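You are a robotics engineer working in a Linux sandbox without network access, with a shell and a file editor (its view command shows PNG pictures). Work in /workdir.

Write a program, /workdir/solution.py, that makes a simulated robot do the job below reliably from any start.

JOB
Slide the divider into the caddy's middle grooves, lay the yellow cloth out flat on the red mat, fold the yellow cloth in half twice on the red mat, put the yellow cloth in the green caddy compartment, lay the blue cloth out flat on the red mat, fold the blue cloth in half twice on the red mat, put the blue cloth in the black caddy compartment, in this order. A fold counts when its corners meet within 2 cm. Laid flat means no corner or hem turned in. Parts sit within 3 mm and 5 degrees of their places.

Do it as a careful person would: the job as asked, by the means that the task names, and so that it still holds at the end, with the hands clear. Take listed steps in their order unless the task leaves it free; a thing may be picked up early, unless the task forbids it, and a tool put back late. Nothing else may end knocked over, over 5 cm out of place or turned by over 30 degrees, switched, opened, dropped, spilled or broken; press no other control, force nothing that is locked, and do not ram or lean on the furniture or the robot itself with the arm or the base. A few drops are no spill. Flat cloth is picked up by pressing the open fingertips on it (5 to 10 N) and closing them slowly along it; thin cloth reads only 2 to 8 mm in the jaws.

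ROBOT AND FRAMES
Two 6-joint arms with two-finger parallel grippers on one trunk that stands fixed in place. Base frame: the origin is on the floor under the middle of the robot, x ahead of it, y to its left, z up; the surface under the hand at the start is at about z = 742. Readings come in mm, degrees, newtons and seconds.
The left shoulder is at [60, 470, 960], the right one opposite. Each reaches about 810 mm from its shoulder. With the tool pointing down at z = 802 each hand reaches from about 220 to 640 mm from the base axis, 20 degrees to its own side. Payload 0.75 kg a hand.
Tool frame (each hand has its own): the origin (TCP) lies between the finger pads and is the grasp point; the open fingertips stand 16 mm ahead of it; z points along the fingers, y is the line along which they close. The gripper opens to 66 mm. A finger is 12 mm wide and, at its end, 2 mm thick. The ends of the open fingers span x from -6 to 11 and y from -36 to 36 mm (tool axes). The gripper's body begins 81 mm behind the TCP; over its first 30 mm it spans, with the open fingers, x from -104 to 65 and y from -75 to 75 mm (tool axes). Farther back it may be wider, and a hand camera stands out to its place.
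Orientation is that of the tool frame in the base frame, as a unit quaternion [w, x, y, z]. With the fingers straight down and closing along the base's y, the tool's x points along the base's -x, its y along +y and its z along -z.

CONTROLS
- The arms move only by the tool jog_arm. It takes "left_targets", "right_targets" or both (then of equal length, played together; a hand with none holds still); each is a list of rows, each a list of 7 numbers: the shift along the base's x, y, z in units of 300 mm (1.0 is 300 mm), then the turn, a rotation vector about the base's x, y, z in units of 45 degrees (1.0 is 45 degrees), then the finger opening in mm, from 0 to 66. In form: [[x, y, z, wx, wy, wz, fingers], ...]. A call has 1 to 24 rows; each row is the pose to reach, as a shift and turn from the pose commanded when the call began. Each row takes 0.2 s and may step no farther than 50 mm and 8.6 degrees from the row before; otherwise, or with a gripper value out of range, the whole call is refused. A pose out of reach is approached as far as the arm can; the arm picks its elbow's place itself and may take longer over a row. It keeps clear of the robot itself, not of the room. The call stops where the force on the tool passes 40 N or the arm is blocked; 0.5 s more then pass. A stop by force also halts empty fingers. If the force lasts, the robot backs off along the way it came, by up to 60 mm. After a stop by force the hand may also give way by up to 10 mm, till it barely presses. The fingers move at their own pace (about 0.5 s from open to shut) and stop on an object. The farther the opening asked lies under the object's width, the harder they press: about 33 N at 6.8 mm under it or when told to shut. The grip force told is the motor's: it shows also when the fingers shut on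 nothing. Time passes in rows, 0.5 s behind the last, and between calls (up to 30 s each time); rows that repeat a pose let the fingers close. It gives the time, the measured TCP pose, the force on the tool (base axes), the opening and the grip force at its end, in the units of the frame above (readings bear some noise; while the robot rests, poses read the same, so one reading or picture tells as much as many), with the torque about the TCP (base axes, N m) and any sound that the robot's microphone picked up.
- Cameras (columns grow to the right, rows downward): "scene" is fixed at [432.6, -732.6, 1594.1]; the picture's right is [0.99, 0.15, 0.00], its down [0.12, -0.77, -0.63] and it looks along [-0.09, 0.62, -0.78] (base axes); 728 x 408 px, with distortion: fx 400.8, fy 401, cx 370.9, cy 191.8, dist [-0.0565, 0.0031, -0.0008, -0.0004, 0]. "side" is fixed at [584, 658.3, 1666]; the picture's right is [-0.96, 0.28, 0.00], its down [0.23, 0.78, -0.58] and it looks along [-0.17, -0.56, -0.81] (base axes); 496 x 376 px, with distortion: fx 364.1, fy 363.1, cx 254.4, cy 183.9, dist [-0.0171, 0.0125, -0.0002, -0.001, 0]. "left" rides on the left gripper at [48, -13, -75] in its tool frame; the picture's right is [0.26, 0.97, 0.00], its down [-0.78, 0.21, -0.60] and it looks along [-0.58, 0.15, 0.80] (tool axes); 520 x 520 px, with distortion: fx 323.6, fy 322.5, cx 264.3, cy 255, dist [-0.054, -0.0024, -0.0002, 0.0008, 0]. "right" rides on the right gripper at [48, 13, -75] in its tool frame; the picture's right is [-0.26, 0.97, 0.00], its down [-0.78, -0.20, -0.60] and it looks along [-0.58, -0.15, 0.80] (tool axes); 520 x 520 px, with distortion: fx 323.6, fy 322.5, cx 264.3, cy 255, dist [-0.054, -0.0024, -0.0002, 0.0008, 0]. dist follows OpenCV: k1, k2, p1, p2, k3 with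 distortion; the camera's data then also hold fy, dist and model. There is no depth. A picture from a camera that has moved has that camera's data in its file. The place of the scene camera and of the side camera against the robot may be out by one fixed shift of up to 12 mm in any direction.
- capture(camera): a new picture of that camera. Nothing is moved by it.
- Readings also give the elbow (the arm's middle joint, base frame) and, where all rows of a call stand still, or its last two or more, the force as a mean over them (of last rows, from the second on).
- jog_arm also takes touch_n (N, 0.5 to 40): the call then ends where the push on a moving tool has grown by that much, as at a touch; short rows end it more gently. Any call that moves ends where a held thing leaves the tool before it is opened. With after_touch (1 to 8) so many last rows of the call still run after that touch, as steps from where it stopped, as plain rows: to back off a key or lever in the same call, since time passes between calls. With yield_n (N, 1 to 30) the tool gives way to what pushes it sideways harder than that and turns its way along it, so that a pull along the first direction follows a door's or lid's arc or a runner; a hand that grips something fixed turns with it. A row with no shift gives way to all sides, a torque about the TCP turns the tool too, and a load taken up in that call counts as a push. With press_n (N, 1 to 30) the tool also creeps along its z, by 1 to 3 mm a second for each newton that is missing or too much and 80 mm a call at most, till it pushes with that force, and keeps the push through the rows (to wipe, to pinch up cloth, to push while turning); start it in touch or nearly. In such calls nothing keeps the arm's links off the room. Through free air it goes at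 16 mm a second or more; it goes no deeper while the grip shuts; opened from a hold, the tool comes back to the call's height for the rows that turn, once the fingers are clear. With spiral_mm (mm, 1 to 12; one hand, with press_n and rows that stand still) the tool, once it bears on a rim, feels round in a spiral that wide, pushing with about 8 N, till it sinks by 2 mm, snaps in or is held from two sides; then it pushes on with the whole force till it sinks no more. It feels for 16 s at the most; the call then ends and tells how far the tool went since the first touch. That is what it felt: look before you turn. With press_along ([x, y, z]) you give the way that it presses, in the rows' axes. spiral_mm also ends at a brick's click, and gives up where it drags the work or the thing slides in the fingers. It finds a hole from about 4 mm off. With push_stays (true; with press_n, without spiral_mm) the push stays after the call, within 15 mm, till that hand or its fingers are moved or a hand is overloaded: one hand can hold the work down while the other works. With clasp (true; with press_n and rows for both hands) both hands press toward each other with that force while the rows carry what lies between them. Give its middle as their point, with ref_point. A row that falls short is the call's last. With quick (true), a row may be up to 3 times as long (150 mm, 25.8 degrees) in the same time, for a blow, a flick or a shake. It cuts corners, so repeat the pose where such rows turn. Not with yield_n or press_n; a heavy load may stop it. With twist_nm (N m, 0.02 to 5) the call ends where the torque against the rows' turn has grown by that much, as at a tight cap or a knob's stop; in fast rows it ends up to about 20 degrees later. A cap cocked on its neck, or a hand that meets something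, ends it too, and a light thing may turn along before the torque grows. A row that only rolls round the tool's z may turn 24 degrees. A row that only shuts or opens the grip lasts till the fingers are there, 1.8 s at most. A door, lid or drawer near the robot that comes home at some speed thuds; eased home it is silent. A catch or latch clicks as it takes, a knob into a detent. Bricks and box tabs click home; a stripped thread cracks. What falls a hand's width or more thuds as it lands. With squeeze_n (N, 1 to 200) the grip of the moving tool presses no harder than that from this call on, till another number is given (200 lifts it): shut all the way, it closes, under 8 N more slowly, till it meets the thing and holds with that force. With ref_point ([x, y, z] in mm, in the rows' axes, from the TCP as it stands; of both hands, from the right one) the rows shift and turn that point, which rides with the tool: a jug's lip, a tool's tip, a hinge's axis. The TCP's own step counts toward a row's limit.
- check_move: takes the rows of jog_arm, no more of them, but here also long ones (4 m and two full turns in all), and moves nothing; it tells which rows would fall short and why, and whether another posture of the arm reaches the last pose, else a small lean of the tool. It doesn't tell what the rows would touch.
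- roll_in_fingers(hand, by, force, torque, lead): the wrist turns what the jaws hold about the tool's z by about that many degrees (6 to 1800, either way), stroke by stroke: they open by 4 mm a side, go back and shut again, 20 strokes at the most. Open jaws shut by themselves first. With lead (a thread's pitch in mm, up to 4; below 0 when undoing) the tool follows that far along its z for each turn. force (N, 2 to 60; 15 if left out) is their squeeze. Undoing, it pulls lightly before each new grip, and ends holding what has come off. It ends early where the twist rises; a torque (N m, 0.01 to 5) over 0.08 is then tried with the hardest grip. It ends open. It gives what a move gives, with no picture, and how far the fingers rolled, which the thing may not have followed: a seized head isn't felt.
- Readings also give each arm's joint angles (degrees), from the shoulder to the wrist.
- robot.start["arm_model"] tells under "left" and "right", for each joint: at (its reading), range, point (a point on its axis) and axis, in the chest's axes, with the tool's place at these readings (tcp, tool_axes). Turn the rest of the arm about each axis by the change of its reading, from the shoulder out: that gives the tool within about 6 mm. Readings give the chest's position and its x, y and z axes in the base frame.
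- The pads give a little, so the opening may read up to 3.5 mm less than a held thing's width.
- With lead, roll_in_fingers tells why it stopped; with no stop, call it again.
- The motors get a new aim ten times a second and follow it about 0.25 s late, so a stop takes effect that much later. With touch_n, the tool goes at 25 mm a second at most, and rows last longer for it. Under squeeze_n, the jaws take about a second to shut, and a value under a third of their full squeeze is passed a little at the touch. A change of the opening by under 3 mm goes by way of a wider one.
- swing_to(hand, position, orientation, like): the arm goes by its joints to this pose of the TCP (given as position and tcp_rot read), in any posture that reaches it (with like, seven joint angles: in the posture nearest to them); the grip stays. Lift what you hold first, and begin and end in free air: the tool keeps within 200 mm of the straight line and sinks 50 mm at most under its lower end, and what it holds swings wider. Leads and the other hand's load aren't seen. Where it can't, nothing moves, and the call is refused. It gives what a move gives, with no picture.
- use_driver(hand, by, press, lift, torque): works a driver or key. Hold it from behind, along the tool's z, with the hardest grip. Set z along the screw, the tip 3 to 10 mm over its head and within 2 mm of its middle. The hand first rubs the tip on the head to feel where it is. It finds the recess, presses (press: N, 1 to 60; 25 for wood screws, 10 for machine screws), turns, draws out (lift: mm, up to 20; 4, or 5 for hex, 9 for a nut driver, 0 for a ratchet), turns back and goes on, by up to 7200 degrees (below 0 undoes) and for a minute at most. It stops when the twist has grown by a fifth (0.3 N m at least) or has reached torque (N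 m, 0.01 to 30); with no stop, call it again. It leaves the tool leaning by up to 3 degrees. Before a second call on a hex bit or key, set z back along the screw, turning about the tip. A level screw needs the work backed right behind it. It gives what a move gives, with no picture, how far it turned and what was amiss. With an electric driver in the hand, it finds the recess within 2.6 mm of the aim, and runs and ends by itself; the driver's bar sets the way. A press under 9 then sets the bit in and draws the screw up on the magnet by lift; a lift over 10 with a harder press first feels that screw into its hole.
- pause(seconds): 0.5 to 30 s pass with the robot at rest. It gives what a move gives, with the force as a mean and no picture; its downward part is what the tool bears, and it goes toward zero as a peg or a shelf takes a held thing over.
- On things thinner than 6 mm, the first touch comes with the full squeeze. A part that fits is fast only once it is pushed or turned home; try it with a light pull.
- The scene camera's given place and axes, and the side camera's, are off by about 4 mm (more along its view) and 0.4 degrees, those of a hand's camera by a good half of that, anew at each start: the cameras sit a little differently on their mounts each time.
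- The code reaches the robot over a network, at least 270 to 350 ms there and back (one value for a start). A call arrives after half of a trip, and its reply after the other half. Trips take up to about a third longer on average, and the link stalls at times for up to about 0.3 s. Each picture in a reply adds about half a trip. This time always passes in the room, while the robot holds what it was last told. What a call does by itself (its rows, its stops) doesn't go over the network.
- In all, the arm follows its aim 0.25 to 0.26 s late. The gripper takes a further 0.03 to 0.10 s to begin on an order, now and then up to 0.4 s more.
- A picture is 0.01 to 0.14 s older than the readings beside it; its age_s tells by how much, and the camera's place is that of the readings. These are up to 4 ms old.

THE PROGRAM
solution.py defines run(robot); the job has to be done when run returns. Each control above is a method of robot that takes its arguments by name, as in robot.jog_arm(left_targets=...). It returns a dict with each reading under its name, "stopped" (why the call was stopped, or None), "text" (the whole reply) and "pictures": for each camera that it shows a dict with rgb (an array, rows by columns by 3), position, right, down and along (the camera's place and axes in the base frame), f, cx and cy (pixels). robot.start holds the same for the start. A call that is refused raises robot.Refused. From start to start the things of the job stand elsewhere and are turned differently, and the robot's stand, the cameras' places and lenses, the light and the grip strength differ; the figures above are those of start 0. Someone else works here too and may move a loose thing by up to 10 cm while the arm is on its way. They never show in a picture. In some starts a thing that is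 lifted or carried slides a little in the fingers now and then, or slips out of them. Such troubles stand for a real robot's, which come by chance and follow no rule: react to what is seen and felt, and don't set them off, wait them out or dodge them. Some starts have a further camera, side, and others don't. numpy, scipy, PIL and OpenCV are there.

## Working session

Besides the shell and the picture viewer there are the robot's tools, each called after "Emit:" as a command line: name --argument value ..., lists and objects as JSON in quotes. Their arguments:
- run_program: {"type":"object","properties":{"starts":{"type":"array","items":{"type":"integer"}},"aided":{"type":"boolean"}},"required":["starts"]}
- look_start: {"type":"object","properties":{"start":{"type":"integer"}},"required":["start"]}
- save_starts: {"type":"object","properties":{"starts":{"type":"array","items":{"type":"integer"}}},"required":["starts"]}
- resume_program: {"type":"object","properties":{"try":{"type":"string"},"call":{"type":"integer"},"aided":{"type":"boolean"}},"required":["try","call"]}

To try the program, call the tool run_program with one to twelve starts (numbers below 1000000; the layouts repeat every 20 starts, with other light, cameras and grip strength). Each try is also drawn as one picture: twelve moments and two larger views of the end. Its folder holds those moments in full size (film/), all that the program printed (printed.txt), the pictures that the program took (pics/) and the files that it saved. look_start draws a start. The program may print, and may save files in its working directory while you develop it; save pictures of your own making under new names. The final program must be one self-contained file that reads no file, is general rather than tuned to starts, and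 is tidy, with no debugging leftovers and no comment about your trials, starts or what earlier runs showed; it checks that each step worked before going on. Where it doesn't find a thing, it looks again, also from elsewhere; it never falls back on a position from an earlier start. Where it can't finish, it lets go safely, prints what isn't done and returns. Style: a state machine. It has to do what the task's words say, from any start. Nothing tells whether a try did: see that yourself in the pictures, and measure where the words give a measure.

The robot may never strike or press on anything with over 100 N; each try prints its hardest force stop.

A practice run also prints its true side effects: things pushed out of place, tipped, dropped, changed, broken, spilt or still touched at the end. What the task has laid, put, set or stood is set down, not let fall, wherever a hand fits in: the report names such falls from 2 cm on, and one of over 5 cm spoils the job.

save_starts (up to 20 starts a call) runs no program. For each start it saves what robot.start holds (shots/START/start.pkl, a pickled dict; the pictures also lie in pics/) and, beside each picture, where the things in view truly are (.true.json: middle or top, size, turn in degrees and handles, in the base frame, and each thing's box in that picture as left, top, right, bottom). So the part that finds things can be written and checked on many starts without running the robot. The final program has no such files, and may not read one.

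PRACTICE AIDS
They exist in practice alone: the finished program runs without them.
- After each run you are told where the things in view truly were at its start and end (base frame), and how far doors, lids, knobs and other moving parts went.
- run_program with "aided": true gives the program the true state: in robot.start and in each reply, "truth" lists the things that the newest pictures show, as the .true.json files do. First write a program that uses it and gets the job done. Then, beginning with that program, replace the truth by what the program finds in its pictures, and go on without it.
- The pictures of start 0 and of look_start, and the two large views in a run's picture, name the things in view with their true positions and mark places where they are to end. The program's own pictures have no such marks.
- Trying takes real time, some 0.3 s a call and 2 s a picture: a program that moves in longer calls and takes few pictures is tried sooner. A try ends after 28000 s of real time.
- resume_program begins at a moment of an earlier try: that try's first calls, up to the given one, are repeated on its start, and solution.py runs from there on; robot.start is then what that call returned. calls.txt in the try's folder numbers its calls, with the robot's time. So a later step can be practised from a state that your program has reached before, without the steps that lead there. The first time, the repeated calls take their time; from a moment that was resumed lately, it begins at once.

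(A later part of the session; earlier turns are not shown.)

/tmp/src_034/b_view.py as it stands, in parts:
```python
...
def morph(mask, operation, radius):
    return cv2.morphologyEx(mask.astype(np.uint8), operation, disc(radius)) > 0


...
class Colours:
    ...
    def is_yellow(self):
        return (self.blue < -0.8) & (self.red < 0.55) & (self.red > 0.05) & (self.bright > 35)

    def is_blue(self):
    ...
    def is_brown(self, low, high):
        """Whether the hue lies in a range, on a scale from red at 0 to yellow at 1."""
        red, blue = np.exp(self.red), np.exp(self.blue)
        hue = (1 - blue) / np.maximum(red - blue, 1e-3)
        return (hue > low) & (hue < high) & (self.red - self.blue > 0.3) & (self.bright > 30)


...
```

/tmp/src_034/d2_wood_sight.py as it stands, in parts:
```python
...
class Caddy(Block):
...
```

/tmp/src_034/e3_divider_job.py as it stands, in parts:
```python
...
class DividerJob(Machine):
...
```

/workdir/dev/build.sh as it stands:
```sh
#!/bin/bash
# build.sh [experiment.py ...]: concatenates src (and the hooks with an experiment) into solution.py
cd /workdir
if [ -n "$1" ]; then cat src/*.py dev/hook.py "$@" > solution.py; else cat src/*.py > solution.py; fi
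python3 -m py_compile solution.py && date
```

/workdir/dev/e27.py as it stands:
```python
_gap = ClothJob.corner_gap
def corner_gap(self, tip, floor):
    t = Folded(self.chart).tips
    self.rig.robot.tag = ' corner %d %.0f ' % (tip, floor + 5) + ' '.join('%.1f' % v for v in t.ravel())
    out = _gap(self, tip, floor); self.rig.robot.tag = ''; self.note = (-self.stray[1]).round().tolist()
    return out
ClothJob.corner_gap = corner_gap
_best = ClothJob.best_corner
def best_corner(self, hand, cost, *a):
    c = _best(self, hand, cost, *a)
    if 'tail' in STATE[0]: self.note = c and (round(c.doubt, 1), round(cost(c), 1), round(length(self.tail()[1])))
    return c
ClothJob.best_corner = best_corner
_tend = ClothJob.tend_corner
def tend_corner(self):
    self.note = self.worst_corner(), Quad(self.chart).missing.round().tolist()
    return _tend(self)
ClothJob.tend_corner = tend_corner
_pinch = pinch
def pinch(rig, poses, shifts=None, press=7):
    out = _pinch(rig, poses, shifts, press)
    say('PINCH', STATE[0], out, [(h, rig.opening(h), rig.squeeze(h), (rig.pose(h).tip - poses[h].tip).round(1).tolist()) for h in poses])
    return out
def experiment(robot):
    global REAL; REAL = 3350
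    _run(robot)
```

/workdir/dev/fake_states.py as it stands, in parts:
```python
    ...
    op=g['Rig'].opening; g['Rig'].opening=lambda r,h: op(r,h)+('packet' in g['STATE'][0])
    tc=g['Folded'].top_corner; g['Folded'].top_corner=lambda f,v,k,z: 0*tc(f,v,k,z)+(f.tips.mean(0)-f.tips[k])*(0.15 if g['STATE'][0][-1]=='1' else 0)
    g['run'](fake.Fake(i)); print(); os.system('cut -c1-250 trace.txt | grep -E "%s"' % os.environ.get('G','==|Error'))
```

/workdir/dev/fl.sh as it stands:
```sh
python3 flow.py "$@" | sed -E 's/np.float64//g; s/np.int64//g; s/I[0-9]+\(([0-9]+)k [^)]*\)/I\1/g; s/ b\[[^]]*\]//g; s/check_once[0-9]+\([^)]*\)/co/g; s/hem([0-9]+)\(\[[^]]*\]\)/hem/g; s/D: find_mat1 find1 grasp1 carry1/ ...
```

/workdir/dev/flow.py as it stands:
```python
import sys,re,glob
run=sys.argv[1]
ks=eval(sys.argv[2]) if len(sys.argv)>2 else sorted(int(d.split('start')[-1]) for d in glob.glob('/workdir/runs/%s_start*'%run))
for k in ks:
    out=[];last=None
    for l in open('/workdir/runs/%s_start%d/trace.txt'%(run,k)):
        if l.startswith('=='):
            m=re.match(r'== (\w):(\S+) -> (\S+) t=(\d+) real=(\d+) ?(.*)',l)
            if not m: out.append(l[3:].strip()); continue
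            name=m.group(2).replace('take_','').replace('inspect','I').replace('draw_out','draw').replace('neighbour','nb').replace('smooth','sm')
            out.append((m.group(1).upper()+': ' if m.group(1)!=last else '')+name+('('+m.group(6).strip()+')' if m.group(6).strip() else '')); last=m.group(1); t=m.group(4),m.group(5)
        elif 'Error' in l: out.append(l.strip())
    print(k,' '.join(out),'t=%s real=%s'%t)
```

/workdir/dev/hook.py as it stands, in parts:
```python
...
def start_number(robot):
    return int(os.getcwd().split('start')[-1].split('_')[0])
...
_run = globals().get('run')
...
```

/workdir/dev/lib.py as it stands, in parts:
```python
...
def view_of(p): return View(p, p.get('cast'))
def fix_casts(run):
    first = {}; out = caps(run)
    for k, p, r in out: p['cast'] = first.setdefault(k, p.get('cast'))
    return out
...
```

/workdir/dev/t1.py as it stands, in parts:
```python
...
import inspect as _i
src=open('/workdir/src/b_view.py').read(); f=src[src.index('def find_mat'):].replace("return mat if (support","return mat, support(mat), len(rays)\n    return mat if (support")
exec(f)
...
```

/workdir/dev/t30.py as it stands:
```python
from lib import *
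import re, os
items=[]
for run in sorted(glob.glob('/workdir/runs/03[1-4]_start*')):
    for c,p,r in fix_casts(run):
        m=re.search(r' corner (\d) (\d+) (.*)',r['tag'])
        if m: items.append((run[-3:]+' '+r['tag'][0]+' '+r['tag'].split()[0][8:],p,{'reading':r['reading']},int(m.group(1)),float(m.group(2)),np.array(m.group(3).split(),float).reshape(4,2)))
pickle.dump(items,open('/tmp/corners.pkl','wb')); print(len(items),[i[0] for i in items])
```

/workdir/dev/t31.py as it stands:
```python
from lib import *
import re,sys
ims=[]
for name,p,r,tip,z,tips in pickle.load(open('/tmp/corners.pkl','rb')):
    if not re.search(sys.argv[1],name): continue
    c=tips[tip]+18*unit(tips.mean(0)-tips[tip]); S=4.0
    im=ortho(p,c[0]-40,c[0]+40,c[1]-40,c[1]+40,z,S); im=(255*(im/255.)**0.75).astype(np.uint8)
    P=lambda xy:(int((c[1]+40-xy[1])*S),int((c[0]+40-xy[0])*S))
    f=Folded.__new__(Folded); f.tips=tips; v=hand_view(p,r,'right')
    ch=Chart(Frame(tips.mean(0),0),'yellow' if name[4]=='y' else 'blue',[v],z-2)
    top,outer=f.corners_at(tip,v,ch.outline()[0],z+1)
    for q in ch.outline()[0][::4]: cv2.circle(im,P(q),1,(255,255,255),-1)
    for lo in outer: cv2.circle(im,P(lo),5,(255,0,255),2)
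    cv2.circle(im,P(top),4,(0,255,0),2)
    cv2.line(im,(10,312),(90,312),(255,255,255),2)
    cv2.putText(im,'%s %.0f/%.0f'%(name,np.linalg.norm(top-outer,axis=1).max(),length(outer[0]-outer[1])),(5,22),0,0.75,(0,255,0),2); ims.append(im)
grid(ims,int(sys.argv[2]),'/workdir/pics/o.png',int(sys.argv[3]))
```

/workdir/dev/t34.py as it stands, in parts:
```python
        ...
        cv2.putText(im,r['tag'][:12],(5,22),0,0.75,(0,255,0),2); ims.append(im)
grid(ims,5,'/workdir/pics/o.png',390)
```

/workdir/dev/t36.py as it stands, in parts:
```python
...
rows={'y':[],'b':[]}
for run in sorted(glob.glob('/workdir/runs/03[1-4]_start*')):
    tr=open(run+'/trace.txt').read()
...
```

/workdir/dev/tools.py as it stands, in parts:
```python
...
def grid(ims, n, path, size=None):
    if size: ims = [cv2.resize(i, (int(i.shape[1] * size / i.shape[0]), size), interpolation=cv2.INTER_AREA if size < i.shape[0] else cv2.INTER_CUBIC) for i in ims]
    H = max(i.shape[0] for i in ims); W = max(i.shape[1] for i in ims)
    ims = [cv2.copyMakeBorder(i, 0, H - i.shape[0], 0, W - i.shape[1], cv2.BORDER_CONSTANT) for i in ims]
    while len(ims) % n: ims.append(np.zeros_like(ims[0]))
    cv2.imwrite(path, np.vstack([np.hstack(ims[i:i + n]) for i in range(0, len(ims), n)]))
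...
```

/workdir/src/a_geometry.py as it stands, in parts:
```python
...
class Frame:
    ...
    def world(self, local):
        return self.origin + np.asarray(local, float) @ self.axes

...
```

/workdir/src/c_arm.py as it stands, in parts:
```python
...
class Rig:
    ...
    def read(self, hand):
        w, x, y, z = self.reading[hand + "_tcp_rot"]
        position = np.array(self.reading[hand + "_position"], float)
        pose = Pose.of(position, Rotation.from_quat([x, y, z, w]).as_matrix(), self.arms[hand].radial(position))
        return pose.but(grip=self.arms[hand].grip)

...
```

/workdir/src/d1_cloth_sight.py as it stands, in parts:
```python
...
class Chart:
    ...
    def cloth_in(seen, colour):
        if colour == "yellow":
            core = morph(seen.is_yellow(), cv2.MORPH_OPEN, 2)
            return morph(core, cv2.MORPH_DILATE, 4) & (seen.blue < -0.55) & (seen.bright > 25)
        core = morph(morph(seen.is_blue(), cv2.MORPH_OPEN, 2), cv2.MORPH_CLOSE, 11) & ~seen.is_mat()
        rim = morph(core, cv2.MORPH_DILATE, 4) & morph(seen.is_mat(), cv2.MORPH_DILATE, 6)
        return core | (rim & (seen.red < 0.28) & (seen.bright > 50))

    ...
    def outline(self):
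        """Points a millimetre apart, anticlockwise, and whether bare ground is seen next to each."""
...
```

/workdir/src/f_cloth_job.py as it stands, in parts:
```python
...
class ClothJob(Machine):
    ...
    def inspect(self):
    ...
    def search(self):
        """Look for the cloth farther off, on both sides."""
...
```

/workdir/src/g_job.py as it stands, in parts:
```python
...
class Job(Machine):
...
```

```bash
cd /workdir; python3 - <<'EOF'
def sub(p, pairs):
    s=open(p).read()
    for a,b in pairs:
        assert s.count(a)==1,(p,a,s.count(a)); s=s.replace(a,b)
    open(p,'w').write(s)
sub('src/b_view.py',[("        return (self.blue < -0.8) & (self.red < 0.55) & (self.red > 0.05) & (self.bright > 35)\n",
"""        in_sheen = (self.blue < -0.45) & (self.bright > 110) & self.is_brown(0.65, 1.0)
        return in_sheen | (self.blue < -0.8) & (self.red < 0.55) & (self.red > 0.05) & (self.bright > 35)
""")])
sub('src/d1_cloth_sight.py',[("return morph(core, cv2.MORPH_DILATE, 4) & (seen.blue < -0.55)","return core | morph(core, cv2.MORPH_DILATE, 4) & (seen.blue < -0.55)")])
EOF
grep -n "HUES =" src/d2*; cd dev; cat > t37.py <<'EOF'
from lib import *
import re,sys
out=[]
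for run in sorted(glob.glob('/workdir/runs/03[1-4]_start*')):
    best={}
    for c,p,r in fix_casts(run):
        t=r['tag']
        kind='wood' if re.search('find1 |stowed1 ',t) else 'cloth' if re.search(r'y:(inspect[123] |take_tail1 see|take_neighbour1 see)',t) else None
        if not kind: continue
        v=view_of(p); old=(v.blue < -0.8) & (v.red < 0.55) & (v.red > 0.05) & (v.bright > 35)
        new=morph(v.is_yellow()&~morph(old,cv2.MORPH_DILATE,2),cv2.MORPH_OPEN,1)
        if new.sum()>best.get(kind,(0,))[0]:
            im=v.rgb[:,:,::-1].astype(np.uint8).copy(); im[new]=(255,0,255); cv2.putText(im,run[-3:]+' '+t[:18],(5,25),0,0.9,(0,255,0),2)
            best[kind]=(new.sum(),kind,im)
    out+=best.values()
ims=[]
for k in ('wood','cloth'):
    s=sorted([o for o in out if o[1]==k],key=lambda o:-o[0]); print(k,[int(o[0]) for o in s]); ims+=[o[2] for o in s[:5]]
grid(ims,5,'/workdir/pics/o.png',340)
EOF
rm -f ../pics/o.png; time python3 t37.py
```

```text
11:    HALF = TOP = HUES = None
95:    HALF, TOP, HUES = np.array([212.0, 107.0]), 782.0, (0.43, 0.66)
114:    HALF, TOP, HUES = np.array([99.5, 3.0]), 795.0, (0.2, 0.44)
wood [18, 11, 8, 5, 5, 5, 5, 5, 4]
cloth [2093, 43, 30, 20, 16, 15, 14, 11, 8, 5, 5, 5, 5, 4]
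real	0m29.188s
user	0m28.533s
sys	0m0.813s
```

View /workdir/pics/o.png

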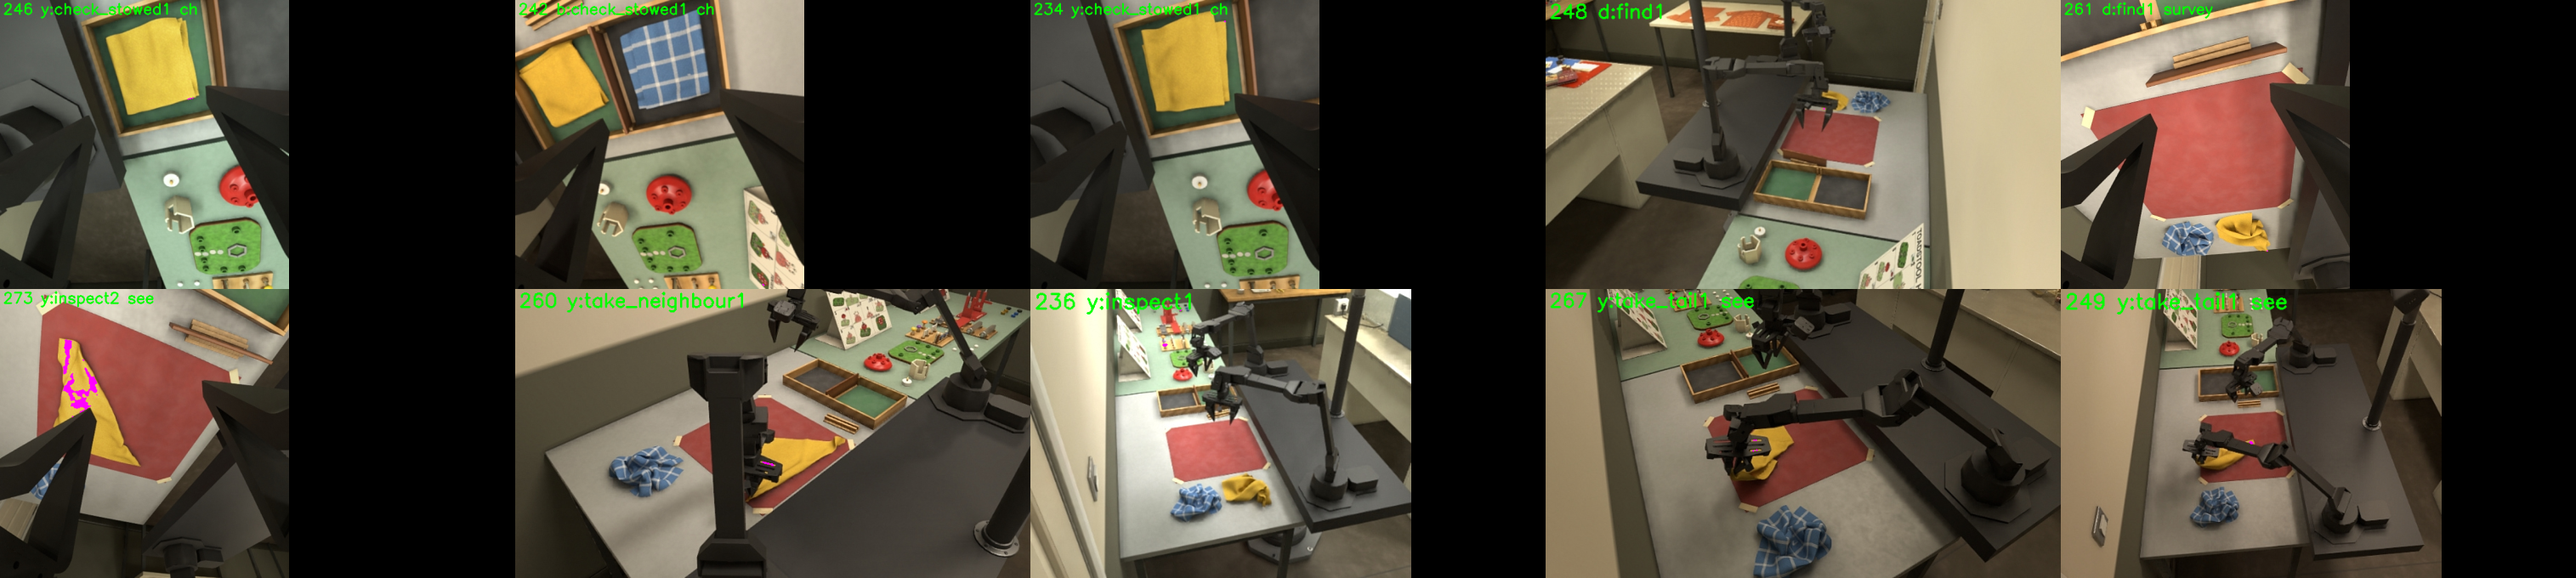

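```bash
cd /workdir/dev; python3 - <<'EOF'
s=open('e27.py').read()
s=s.replace("self.note = (-self.stray[1]).round().tolist()","self.note = [round(out)] + (-self.stray[1]).round().tolist()")
open('e27.py','w').write(s)
s=s[:s.index('def experiment')]+'''
def experiment(robot):
    global CLOCK, K, REAL
    if 'truth' not in robot.start and 'fake' not in os.getcwd(): return _run(robot)
    CLOCK = 760; REAL = 2200; K = (start_number(robot) - 282) % 12
    _tp = ClothJob.take_packet
    def take_packet(self):
        if K in (0, 1, 4, 5, 8, 11):
            self.packed = True; return 'inspect'
        return _tp(self)
    ClothJob.take_packet = take_packet
    _cs = ClothJob.check_stowed
    def check_stowed(self):
        out = _cs(self); self.packed = True
        return 'fetch' if out == 'done' else out
    ClothJob.check_stowed = check_stowed
    _un = ClothJob.unroll
    ClothJob.unroll = lambda self: 'done' if getattr(self, 'packed', 0) else _un(self)
    _ff = ClothJob.fold_once
    ClothJob.fold_once = lambda self: 'done' if time.time() - self.rig.robot.t0 > 1900 else _ff(self)
    def _no_divider(j):
        j.caddy = Caddy([*j.mat.world([5, -405]), 0, 0, 0]); j.green_side = -1; return True
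    DividerJob.work = _no_divider
    Job.STEPS = {k: Job.STEPS[k] for k in ('set_divider', 'stow_yellow' if K in (3, 7, 10, 11) else 'stow_blue')}
    _run(robot)
'''
open('e29.py','w').write(s)
s=open('fake_states.py').read()
i=s.index("    tc=g['Folded']"); j=s.index("    g['run']")
s=s[:i]+"    tc=g['Folded'].corners_at; g['Folded'].corners_at=lambda f,k,v,c,z: (f.tips[k]+(f.tips.mean(0)-f.tips[k])*(0.2 if g['STATE'][0][-1]=='1' else 0), tc(f,k,v,c,z)[1])\n"+s[j:]
open('fake_states.py','w').write(s)
s=open('t31.py').read().replace("ch.outline()[0],z+1)","ch,z+1)"); open('t31.py','w').write(s)
EOF
sh build.sh dev/e29.py; (WAD=1 G='==|Error|MOVE|gather' python3 fake_states.py 6 > /tmp/f1.txt 2>&1 & G='==|Error|MOVE' python3 fake_states.py 8 > /tmp/f2.txt 2>&1; wait); tail -32 /tmp/f1.txt | cut -c1-170; tail -18 /tmp/f2.txt | cut -c1-150
```

```text
== b:tidy1 -> check_twice t=283 real=5  
== b:check_twice2 -> take_packet t=289 real=5 22.2k [148 147 147 147] b[1 1 1 1] [1, -0.0, 0.0]
== b:inspect8 -> fold_once t=293 real=5 88k [297 297 297 297] m1 r1@0 
== b:fold_once2 -> check_once t=316 real=5  
== b:check_once2 -> bare_hem t=321 real=6 44.3k [148 295 147 295] b[1 1 1 1] 
== b:bare_hem2 -> take_hem t=331 real=6  
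== b:take_hem2 -> take_crease t=344 real=6  
== b:take_crease2 -> fold_twice t=361 real=6  
== b:fold_twice2 -> check_twice t=369 real=6  
== b:check_twice3 -> take_packet t=379 real=6 22.2k [148 147 147 147] b[1 1 1 1] [1, -0.0, 0.0]
== b:inspect9 -> take_any t=383 real=6 22k [149 149 149 149] m1 r1 
== b:take_any2 -> draw_out t=394 real=7  
== b:draw_out2 -> take_tail t=413 real=7  
== b:take_tail2 -> draw_out t=419 real=7  None
== b:draw_out3 -> take_tail t=437 real=7  
== b:take_tail3 -> gather t=443 real=7  None
#257 b:gather1 park t=446.9 n16   | l tip[ 348.5  401.5 1034. ] aim[ 348.5  401.5 1034. ] yaw-45 lean[0. 0.] F[ 0. -1.  0.] o66.0 g30
#258 b:gather1  t=451.5 n19   | r tip[292.3 -92.  993.3] aim[292.3 -92.  993.3] yaw125 lean[ 0. -0.] F[0. 0. 0.] o1.3 g30
#259 b:gather1  t=454.6 n11   | r tip[509.8 -21.1 765.1] aim[509.8 -21.1 765.1] yaw125 lean[11. 12.] F[0. 0. 0.] o1.3 g30
#260 b:gather1 start_again.let_go t=456.6 n6   | r tip[501.7 -29.9 832.7] aim[501.7 -29.9 832.7] yaw125 lean[11. 12.] F[0. 0. 0.] o66.0 g30
== b:gather1 -> peel t=457 real=7  
== b:peel1 -> draw_out t=474 real=8  
== b:draw_out4 -> take_tail t=494 real=8  
== b:take_tail4 -> draw_out t=499 real=8  None
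== b:draw_out5 -> take_tail t=518 real=8  
== b:take_tail5 -> inspect t=526 real=8  
== b:inspect10 -> search t=531 real=9  
== b:search1 -> inspect t=541 real=10  
== b:inspect11 -> search t=546 real=10  
== b:inspect11 -> give_up t=546 real=10  
Not done: laying out, folding and stowing the blue cloth

== b:inspect8 -> fold_once t=373 real=6 88k [297 297 297 297] m1 r1@0 
== b:fold_once2 -> check_once t=395 real=6  
== b:check_once2 -> bare_hem t=400 real=6 44.3k [148 295 147 295] b[1 1 1 1] 
== b:bare_hem2 -> take_hem t=410 real=6  
== b:take_hem2 -> take_crease t=423 real=6  
== b:take_crease2 -> fold_twice t=440 real=6  
== b:fold_twice2 -> check_twice t=448 real=6  
== b:check_twice3 -> take_packet t=458 real=7 22.2k [148 147 147 147] b[1 1 1 1] [1, -0.0, 0.0]
== b:take_packet2 -> stow t=478 real=7  
== b:stow2 -> check_stowed t=491 real=7  
== b:check_stowed3 -> done t=497 real=8 22.8k [150 149 149 149] b[1 1 1 1] [1, -0.0, 0.0]
== b:fetch2 -> inspect t=519 real=8  
== b:inspect9 -> search t=525 real=8  
== b:search1 -> inspect t=535 real=9  
== b:inspect10 -> search t=540 real=9  
== b:inspect10 -> give_up t=540 real=9  
Not done: laying out, folding and stowing the blue cloth

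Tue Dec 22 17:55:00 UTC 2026
```

Emit:
run_program --starts '[282,283,284,285,286,287,288,289,290,291,292,293]' --aided true

```text
start 282: the program ran to its end; ended at 659 s after 276 calls; force stops 0; side effects: none; picture: runs/035_start282/film.png
truly, at the start (base frame, mm): divider middle [328.0, -243.0, 770.0], turned 5.0 degrees; yellow cloth middle [319.0, 320.0, 761.0]; red mat top [400.0, 0.0, 742.0], turned -90.0 degrees; green caddy compartment top [297.0, -405.0, 747.0], turned -90.0 degrees; blue cloth middle [538.0, 335.0, 757.0]; black caddy compartment top [513.0, -405.0, 747.0], turned -90.0 degrees; slotted rest middle [328.0, -243.0, 749.0], turned 5.0 degrees; wooden caddy middle [405.0, -405.0, 761.0], turned -90.0 degrees
truly, at the end (base frame, mm): divider middle [328.0, -243.0, 770.0], turned 5.0 degrees; yellow cloth middle [320.0, 319.0, 761.0]; red mat top [400.0, 0.0, 742.0], turned -90.0 degrees; green caddy compartment top [297.0, -405.0, 747.0], turned -90.0 degrees; blue cloth middle [377.0, 24.0, 746.0]; black caddy compartment top [513.0, -405.0, 747.0], turned -90.0 degrees; wooden caddy middle [405.0, -405.0, 761.0], turned -90.0 degrees; slotted rest middle [328.0, -243.0, 749.0], turned 5.0 degrees; battery tea light middle [270.0, -660.0, 758.0], turned -90.0 degrees; toadstool roof middle [440.0, -715.0, 768.0], turned -90.0 degrees
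The job is done.

start 283: the program ran to its end; ended at 486 s after 213 calls; force stops 0; side effects: none; picture: runs/035_start283/film.png
truly, at the start (base frame, mm): divider middle [308.0, -247.0, 770.0], turned -6.0 degrees; yellow cloth middle [319.0, 320.0, 761.0]; red mat top [400.0, 0.0, 742.0], turned -90.0 degrees; green caddy compartment top [297.0, -405.0, 747.0], turned -90.0 degrees; blue cloth middle [538.0, 335.0, 757.0]; black caddy compartment top [513.0, -405.0, 747.0], turned -90.0 degrees; slotted rest middle [308.0, -247.0, 749.0], turned -6.0 degrees
truly, at the end (base frame, mm): divider middle [308.0, -247.0, 770.0], turned -6.0 degrees; yellow cloth middle [319.0, 319.0, 761.0]; red mat top [400.0, 0.0, 742.0], turned -90.0 degrees; green caddy compartment top [297.0, -405.0, 747.0], turned -90.0 degrees; blue cloth middle [379.0, 0.0, 746.0]; black caddy compartment top [513.0, -405.0, 747.0], turned -90.0 degrees; wooden caddy middle [405.0, -405.0, 761.0], turned -90.0 degrees; slotted rest middle [308.0, -247.0, 749.0], turned -6.0 degrees; battery tea light middle [270.0, -660.0, 758.0], turned -90.0 degrees; toadstool roof middle [440.0, -715.0, 768.0], turned -90.0 degrees
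The job is done.

start 284: the program ran to its end; ended at 695 s after 293 calls; force stops 0; side effects: none; picture: runs/035_start284/film.png
truly, at the start (base frame, mm): divider middle [459.0, -195.0, 770.0], turned 5.0 degrees; yellow cloth middle [369.0, 370.0, 761.0]; red mat top [450.0, 50.0, 742.0], turned -90.0 degrees; green caddy compartment top [347.0, -355.0, 747.0], turned -90.0 degrees; blue cloth middle [588.0, 385.0, 757.0]; black caddy compartment top [563.0, -355.0, 747.0], turned -90.0 degrees; slotted rest middle [459.0, -195.0, 749.0], turned 5.0 degrees; wooden caddy middle [455.0, -355.0, 761.0], turned -90.0 degrees
truly, at the end (base frame, mm): divider middle [459.0, -195.0, 770.0], turned 5.0 degrees; yellow cloth middle [370.0, 368.0, 761.0]; red mat top [450.0, 50.0, 742.0], turned -90.0 degrees; green caddy compartment top [347.0, -355.0, 747.0], turned -90.0 degrees; blue cloth middle [464.0, 1.0, 754.0]; black caddy compartment top [563.0, -355.0, 747.0], turned -90.0 degrees; wooden caddy middle [455.0, -355.0, 761.0], turned -90.0 degrees; battery tea light middle [320.0, -610.0, 758.0], turned -90.0 degrees; slotted rest middle [459.0, -195.0, 749.0], turned 5.0 degrees; house wall middle [320.0, -705.0, 771.0], turned -90.0 degrees; toadstool roof middle [490.0, -665.0, 768.0], turned -90.0 degrees
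Not done: laying out, folding and stowing the blue cloth

start 285: the program ran to its end; ended at 620 s after 276 calls; force stops 0; side effects: none; picture: runs/035_start285/film.png
truly, at the start (base frame, mm): divider middle [311.0, -255.0, 770.0], turned 1.0 degrees; yellow cloth middle [319.0, 320.0, 761.0]; red mat top [400.0, 0.0, 742.0], turned -90.0 degrees; green caddy compartment top [297.0, -405.0, 747.0], turned -90.0 degrees; blue cloth middle [538.0, 335.0, 757.0]; black caddy compartment top [513.0, -405.0, 747.0], turned -90.0 degrees; slotted rest middle [311.0, -255.0, 749.0], turned 1.0 degrees; wooden caddy middle [405.0, -405.0, 761.0], turned -90.0 degrees
truly, at the end (base frame, mm): divider middle [311.0, -255.0, 770.0], turned 1.0 degrees; yellow cloth middle [432.0, 6.0, 743.0]; red mat top [400.0, 0.0, 742.0], turned -90.0 degrees; green caddy compartment top [297.0, -405.0, 747.0], turned -90.0 degrees; blue cloth middle [538.0, 335.0, 757.0]; black caddy compartment top [513.0, -405.0, 747.0], turned -90.0 degrees; wooden caddy middle [405.0, -405.0, 761.0], turned -90.0 degrees; slotted rest middle [311.0, -255.0, 749.0], turned 1.0 degrees; battery tea light middle [270.0, -660.0, 758.0], turned -90.0 degrees
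The job is done.

start 286: the program ran to its end; ended at 496 s after 222 calls; force stops 0; side effects: none; picture: runs/035_start286/film.png
truly, at the start (base frame, mm): divider middle [385.0, -253.0, 770.0], turned 9.0 degrees; yellow cloth middle [319.0, 320.0, 761.0]; red mat top [400.0, 0.0, 742.0], turned -90.0 degrees; green caddy compartment top [297.0, -405.0, 747.0], turned -90.0 degrees; blue cloth middle [538.0, 335.0, 757.0]; black caddy compartment top [513.0, -405.0, 747.0], turned -90.0 degrees; slotted rest middle [385.0, -253.0, 749.0], turned 9.0 degrees
truly, at the end (base frame, mm): divider middle [385.0, -253.0, 770.0], turned 9.0 degrees; yellow cloth middle [319.0, 319.0, 761.0]; red mat top [400.0, 0.0, 742.0], turned -90.0 degrees; green caddy compartment top [297.0, -405.0, 747.0], turned -90.0 degrees; blue cloth middle [376.0, -18.0, 745.0]; black caddy compartment top [513.0, -405.0, 747.0], turned -90.0 degrees; wooden caddy middle [405.0, -405.0, 761.0], turned -90.0 degrees; slotted rest middle [385.0, -253.0, 749.0], turned 9.0 degrees; battery tea light middle [270.0, -660.0, 758.0], turned -90.0 degrees; toadstool roof middle [440.0, -715.0, 768.0], turned -90.0 degrees
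The job is done.

start 287: the program ran to its end; ended at 628 s after 273 calls; force stops 0; side effects: none; picture: runs/035_start287/film.png
truly, at the start (base frame, mm): divider middle [372.0, -253.0, 770.0], turned -2.0 degrees; yellow cloth middle [319.0, 320.0, 761.0]; red mat top [400.0, 0.0, 742.0], turned -90.0 degrees; green caddy compartment top [297.0, -405.0, 747.0], turned -90.0 degrees; blue cloth middle [538.0, 335.0, 757.0]; black caddy compartment top [513.0, -405.0, 747.0], turned -90.0 degrees; slotted rest middle [372.0, -253.0, 749.0], turned -2.0 degrees; wooden caddy middle [405.0, -405.0, 761.0], turned -90.0 degrees
truly, at the end (base frame, mm): divider middle [372.0, -253.0, 770.0], turned -2.0 degrees; yellow cloth middle [319.0, 319.0, 761.0]; red mat top [400.0, 0.0, 742.0], turned -90.0 degrees; green caddy compartment top [297.0, -405.0, 747.0], turned -90.0 degrees; blue cloth middle [398.0, 4.0, 745.0]; black caddy compartment top [513.0, -405.0, 747.0], turned -90.0 degrees; wooden caddy middle [405.0, -405.0, 761.0], turned -90.0 degrees; slotted rest middle [372.0, -253.0, 749.0], turned -2.0 degrees; battery tea light middle [270.0, -660.0, 758.0], turned -90.0 degrees; toadstool roof middle [440.0, -715.0, 768.0], turned -90.0 degrees
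The job is done.

start 288: the program ran to its end; ended at 697 s after 310 calls; force stops 0; side effects: none; picture: runs/035_start288/film.png
truly, at the start (base frame, mm): divider middle [326.0, -246.0, 770.0], turned -8.0 degrees; yellow cloth middle [319.0, 320.0, 761.0]; red mat top [400.0, 0.0, 742.0], turned -90.0 degrees; green caddy compartment top [297.0, -405.0, 747.0], turned -90.0 degrees; blue cloth middle [538.0, 335.0, 757.0]; black caddy compartment top [513.0, -405.0, 747.0], turned -90.0 degrees; slotted rest middle [326.0, -246.0, 749.0], turned -8.0 degrees; wooden caddy middle [405.0, -405.0, 761.0], turned -90.0 degrees
truly, at the end (base frame, mm): divider middle [326.0, -246.0, 770.0], turned -8.0 degrees; yellow cloth middle [320.0, 318.0, 761.0]; red mat top [400.0, 0.0, 742.0], turned -90.0 degrees; green caddy compartment top [297.0, -405.0, 747.0], turned -90.0 degrees; blue cloth middle [405.0, -44.0, 745.0]; black caddy compartment top [513.0, -405.0, 747.0], turned -90.0 degrees; wooden caddy middle [405.0, -405.0, 761.0], turned -90.0 degrees; slotted rest middle [326.0, -246.0, 749.0], turned -8.0 degrees; battery tea light middle [270.0, -660.0, 758.0], turned -90.0 degrees; toadstool roof middle [440.0, -715.0, 768.0], turned -90.0 degrees
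Not done: laying out, folding and stowing the blue cloth

start 289: the program ran to its end; ended at 654 s after 273 calls; force stops 0; side effects: none; picture: runs/035_start289/film.png
truly, at the start (base frame, mm): divider middle [356.0, -261.0, 770.0], turned 1.0 degrees; yellow cloth middle [319.0, 320.0, 761.0]; red mat top [400.0, 0.0, 742.0], turned -90.0 degrees; green caddy compartment top [297.0, -405.0, 747.0], turned -90.0 degrees; blue cloth middle [538.0, 335.0, 757.0]; black caddy compartment top [513.0, -405.0, 747.0], turned -90.0 degrees; slotted rest middle [356.0, -261.0, 749.0], turned 1.0 degrees
truly, at the end (base frame, mm): divider middle [356.0, -263.0, 770.0], turned 1.0 degrees; yellow cloth middle [599.0, -114.0, 752.0]; red mat top [400.0, 0.0, 742.0], turned -90.0 degrees; green caddy compartment top [297.0, -405.0, 747.0], turned -90.0 degrees; blue cloth middle [538.0, 335.0, 757.0]; black caddy compartment top [513.0, -405.0, 747.0], turned -90.0 degrees; wooden caddy middle [405.0, -405.0, 761.0], turned -90.0 degrees; slotted rest middle [356.0, -261.0, 749.0], turned 1.0 degrees; battery tea light middle [270.0, -660.0, 758.0], turned -90.0 degrees; toadstool roof middle [440.0, -715.0, 768.0], turned -90.0 degrees
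Not done: laying out, folding and stowing the yellow cloth

start 290: the program ran to its end; ended at 705 s after 320 calls; force stops 0; side effects: none; picture: runs/035_start290/film.png
truly, at the start (base frame, mm): divider middle [356.0, -254.0, 770.0], turned -8.0 degrees; yellow cloth middle [319.0, 320.0, 761.0]; red mat top [400.0, 0.0, 742.0], turned -90.0 degrees; green caddy compartment top [297.0, -405.0, 747.0], turned -90.0 degrees; blue cloth middle [538.0, 335.0, 757.0]; black caddy compartment top [513.0, -405.0, 747.0], turned -90.0 degrees; slotted rest middle [356.0, -254.0, 749.0], turned -8.0 degrees; wooden caddy middle [405.0, -405.0, 761.0], turned -90.0 degrees
truly, at the end (base frame, mm): divider middle [356.0, -254.0, 770.0], turned -8.0 degrees; yellow cloth middle [319.0, 319.0, 761.0]; red mat top [400.0, 0.0, 742.0], turned -90.0 degrees; green caddy compartment top [297.0, -405.0, 747.0], turned -90.0 degrees; blue cloth middle [528.0, 47.0, 755.0]; black caddy compartment top [513.0, -405.0, 747.0], turned -90.0 degrees; wooden caddy middle [405.0, -405.0, 761.0], turned -90.0 degrees; slotted rest middle [356.0, -254.0, 749.0], turned -8.0 degrees; battery tea light middle [270.0, -660.0, 758.0], turned -90.0 degrees; toadstool roof middle [440.0, -715.0, 768.0], turned -90.0 degrees; house wall middle [270.0, -755.0, 771.0], turned -90.0 degrees
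Not done: laying out, folding and stowing the blue cloth

start 291: the program ran to its end; ended at 693 s after 302 calls; force stops 0; side effects: none; picture: runs/035_start291/film.png
truly, at the start (base frame, mm): divider middle [333.0, -190.0, 770.0], turned 1.0 degrees; yellow cloth middle [369.0, 370.0, 761.0]; red mat top [450.0, 50.0, 742.0], turned -90.0 degrees; green caddy compartment top [347.0, -355.0, 747.0], turned -90.0 degrees; blue cloth middle [588.0, 385.0, 757.0]; black caddy compartment top [563.0, -355.0, 747.0], turned -90.0 degrees; slotted rest middle [333.0, -190.0, 749.0], turned 1.0 degrees
truly, at the end (base frame, mm): divider middle [333.0, -190.0, 770.0], turned 1.0 degrees; yellow cloth middle [370.0, 368.0, 761.0]; red mat top [450.0, 50.0, 742.0], turned -90.0 degrees; green caddy compartment top [347.0, -355.0, 747.0], turned -90.0 degrees; blue cloth middle [526.0, -55.0, 751.0]; black caddy compartment top [563.0, -355.0, 747.0], turned -90.0 degrees; wooden caddy middle [455.0, -355.0, 761.0], turned -90.0 degrees; battery tea light middle [320.0, -610.0, 758.0], turned -90.0 degrees; slotted rest middle [333.0, -190.0, 749.0], turned 1.0 degrees; toadstool roof middle [490.0, -665.0, 768.0], turned -90.0 degrees; house wall middle [320.0, -705.0, 771.0], turned -90.0 degrees
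Not done: laying out, folding and stowing the blue cloth

start 292: the program ran to its end; ended at 632 s after 273 calls; force stops 0; side effects: none; picture: runs/035_start292/film.png
truly, at the start (base frame, mm): divider middle [296.0, -251.0, 770.0], turned 8.0 degrees; yellow cloth middle [319.0, 320.0, 761.0]; red mat top [400.0, 0.0, 742.0], turned -90.0 degrees; green caddy compartment top [297.0, -405.0, 747.0], turned -90.0 degrees; blue cloth middle [538.0, 335.0, 757.0]; black caddy compartment top [513.0, -405.0, 747.0], turned -90.0 degrees; slotted rest middle [296.0, -251.0, 749.0], turned 8.0 degrees; wooden caddy middle [405.0, -405.0, 761.0], turned -90.0 degrees
truly, at the end (base frame, mm): divider middle [296.0, -251.0, 770.0], turned 8.0 degrees; yellow cloth middle [338.0, 23.0, 749.0]; red mat top [400.0, 0.0, 742.0], turned -90.0 degrees; green caddy compartment top [297.0, -405.0, 747.0], turned -90.0 degrees; blue cloth middle [538.0, 335.0, 757.0]; black caddy compartment top [513.0, -405.0, 747.0], turned -90.0 degrees; wooden caddy middle [405.0, -405.0, 761.0], turned -90.0 degrees; slotted rest middle [296.0, -251.0, 749.0], turned 8.0 degrees; battery tea light middle [270.0, -660.0, 758.0], turned -90.0 degrees; toadstool roof middle [440.0, -715.0, 768.0], turned -90.0 degrees
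Not done: laying out, folding and stowing the yellow cloth

start 293: the program ran to its end; ended at 654 s after 280 calls; force stops 0; side effects: none; picture: runs/035_start293/film.png
truly, at the start (base frame, mm): divider middle [336.0, -243.0, 770.0], turned 5.0 degrees; yellow cloth middle [369.0, 320.0, 761.0]; red mat top [450.0, 0.0, 742.0], turned -90.0 degrees; green caddy compartment top [347.0, -405.0, 747.0], turned -90.0 degrees; blue cloth middle [588.0, 335.0, 757.0]; black caddy compartment top [563.0, -405.0, 747.0], turned -90.0 degrees; slotted rest middle [336.0, -243.0, 749.0], turned 5.0 degrees
truly, at the end (base frame, mm): divider middle [336.0, -243.0, 770.0], turned 5.0 degrees; yellow cloth middle [601.0, -150.0, 759.0]; red mat top [450.0, 0.0, 742.0], turned -90.0 degrees; green caddy compartment top [347.0, -405.0, 747.0], turned -90.0 degrees; blue cloth middle [588.0, 335.0, 757.0]; black caddy compartment top [563.0, -405.0, 747.0], turned -90.0 degrees; wooden caddy middle [455.0, -405.0, 761.0], turned -90.0 degrees; slotted rest middle [336.0, -243.0, 749.0], turned 5.0 degrees; battery tea light middle [320.0, -660.0, 758.0], turned -90.0 degrees
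Not done: laying out, folding and stowing the yellow cloth
```

```bash
cd /workdir/dev; sh fl.sh 035 2>/dev/null | sed 's/D: find_mat1 set_divider1//' | cut -c1-700; sed -i 's/03\[1-4\]/035/' t30.py; python3 t30.py >/dev/null; rm -f ../pics/o.png; python3 t31.py "." 7 270
```

```text
282  B: I27 any draw t336 nb I77 sm I77 unroll I87 pull I88 comb@2 I88 fold_once co bare_hem hem1 crease1 fold_twice1 ct(22.1k [145 148 136 149] [2, -0, -0]) I20 any draw t208 draw t274 draw t198 draw t319 nb I82 sm I75 I9 t=650 real=2161
283  B: I28 any draw t338 nb I77 sm I78 unroll I88 comb@2 I88 fold_once co bare_hem hem1 crease1 fold_twice1 ct(22.1k [143 149 136 152] [4, -1, 2]) I21 any draw t306 nb I75 sm I77 I8 t=477 real=1592
284  B: I28 any draw t337 nb I72 sm I78 unroll I88 comb@2 I87 comb@0 I88 comb@0 I87 turn_out@0 I88 fold_once co bare_hem hem1 crease1 fold_twice1 ct(23.0k [161 141 128 139]) peel1 draw t289 draw t302 draw t305 gather1 peel2 draw t210 draw t196 draw t186 gather2 CLOCK peel3 t=691 real=2244
285  Y: I25 any draw t293 nb I73 sm I80 unroll I88 fold_once co bare_hem hem1 hem2 hem3 crease1 fold_twice1 ct(25.7k [151 159 138 160]) peel1 draw t306 nb I75 sm I78 unroll I88 pull I88 comb@0 I88 comb@2 I89 I10 t=612 real=2060
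286  B: I28 any draw t341 nb I75 sm I75 unroll I87 pull I88 comb@2 I88 fold_once co bare_hem hem1 crease1 fold_twice1 ct(22.2k [148 148 135 150] [4, -1, 2]) I21 any draw t306 nb I69 sm I76 I9 t=488 real=1614
287  B: I28 any draw t332 nb I76 sm I78 unroll I87 pull I87 comb@2 I88 fold_once co bare_hem hem1 crease1 fold_twice1 ct(22.1k [143 149 136 152] [19, -7, 5]) tidy ct(21.9k [144 149 136 150] [15, -5, 2]) I20 any draw t206 draw t216 draw t342 nb I76 sm I78 I9 t=620 real=2044
288  B: I27 any draw t330 nb I75 sm I79 unroll I87 comb@2 I88 fold_once co bare_hem hem1 crease1 fold_twice1 ct(24.6k [145 153 135 142] [47, 11, -15]) peel1 draw t307 nb I72 sm I72 unroll I87 pull I86 comb@1 I86 comb@1 I86 fold_once co bare_hem hem2 crease2 fold_twice2 ct(24.1k [148 153 139 145] [31, 10, -7]) CLOCK peel2 t=690 real=2212
289  Y: I25 any draw t250 draw t331 nb I74 sm I78 unroll I88 pull I88 fold_once co bare_hem hem1 crease1 fold_twice1 ct(23.6k [148 157 129 148] [23, 18, -1]) tidy ct(22.8k [147 146 145 131] [8, 4, 4]) packet stow1 check_stowed1(25.1k [164 150 160 143] [2, -0, 1]) fetch1 I17 any draw tail3(None) draw t183 gather1 peel1 draw tail5(None) draw CLOCK tail6 t=637 real=2228
290  B: I28 any draw t338 nb I68 sm I70 unroll I86 pull I85 unroll I87 pull I88 comb@0 I88 comb@0 I88 turn_out@0 I88 comb@2 I88 fold_once co bare_hem hem1 crease1 fold_twice1 ct(22.5k [146 148 131 145] [19, -4, 9]) tidy ct(22.4k [147 147 130 144] [12, -3, 3]) I20 any draw t256 draw t268 draw t250 gather1 peel1 draw t195 draw t218 draw CLOCK tail7 t=695 real=2231
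291  B: I27 any draw t332 nb I74 sm I78 unroll I87 comb@2 I87 fold_once co bare_hem hem1 crease1 fold_twice1 ct(23.9k [163 129 137 138]) peel1 draw t306 nb I72 sm I78 unroll I88 fold_once co bare_hem hem2 crease2 fold_twice2 ct(23.7k [150 157 129 144] [33, 11, -8]) peel2 draw t298 draw CLOCK tail4 t=681 real=2250
292  Y: I25 any draw t319 draw t336 nb I73 sm I78 unroll I87 fold_once co bare_hem hem1 crease1 fold_twice1 ct(23.2k [153 136 139 149] [17, -4, 4]) tidy ct(23.3k [151 137 139 148] [15, -3, 4]) packet stow1 check_stowed1(23.6k [144 149 143 153] [8, -6, 1]) fetch1 I16 any draw t174 t174 draw t200 draw t242 draw t315 CLOCK nb t=624 real=2268
293  Y: I25 any draw t301 nb I75 sm I81 unroll I88 comb@1 I87 comb@1 I87 turn_out@1 I89 fold_once co bare_hem hem1 crease1 fold_twice1 ct(23.6k [152 148 141 148] [18, -0, 15]) tidy ct(23.2k [148 148 141 150] [1, -0, -0]) I23 any draw tail2(None) draw tail3(None) gather1 peel1 draw tail4(None) draw tail5(None) gather2 peel2 draw CLOCK tail6 t=643 real=2280
```

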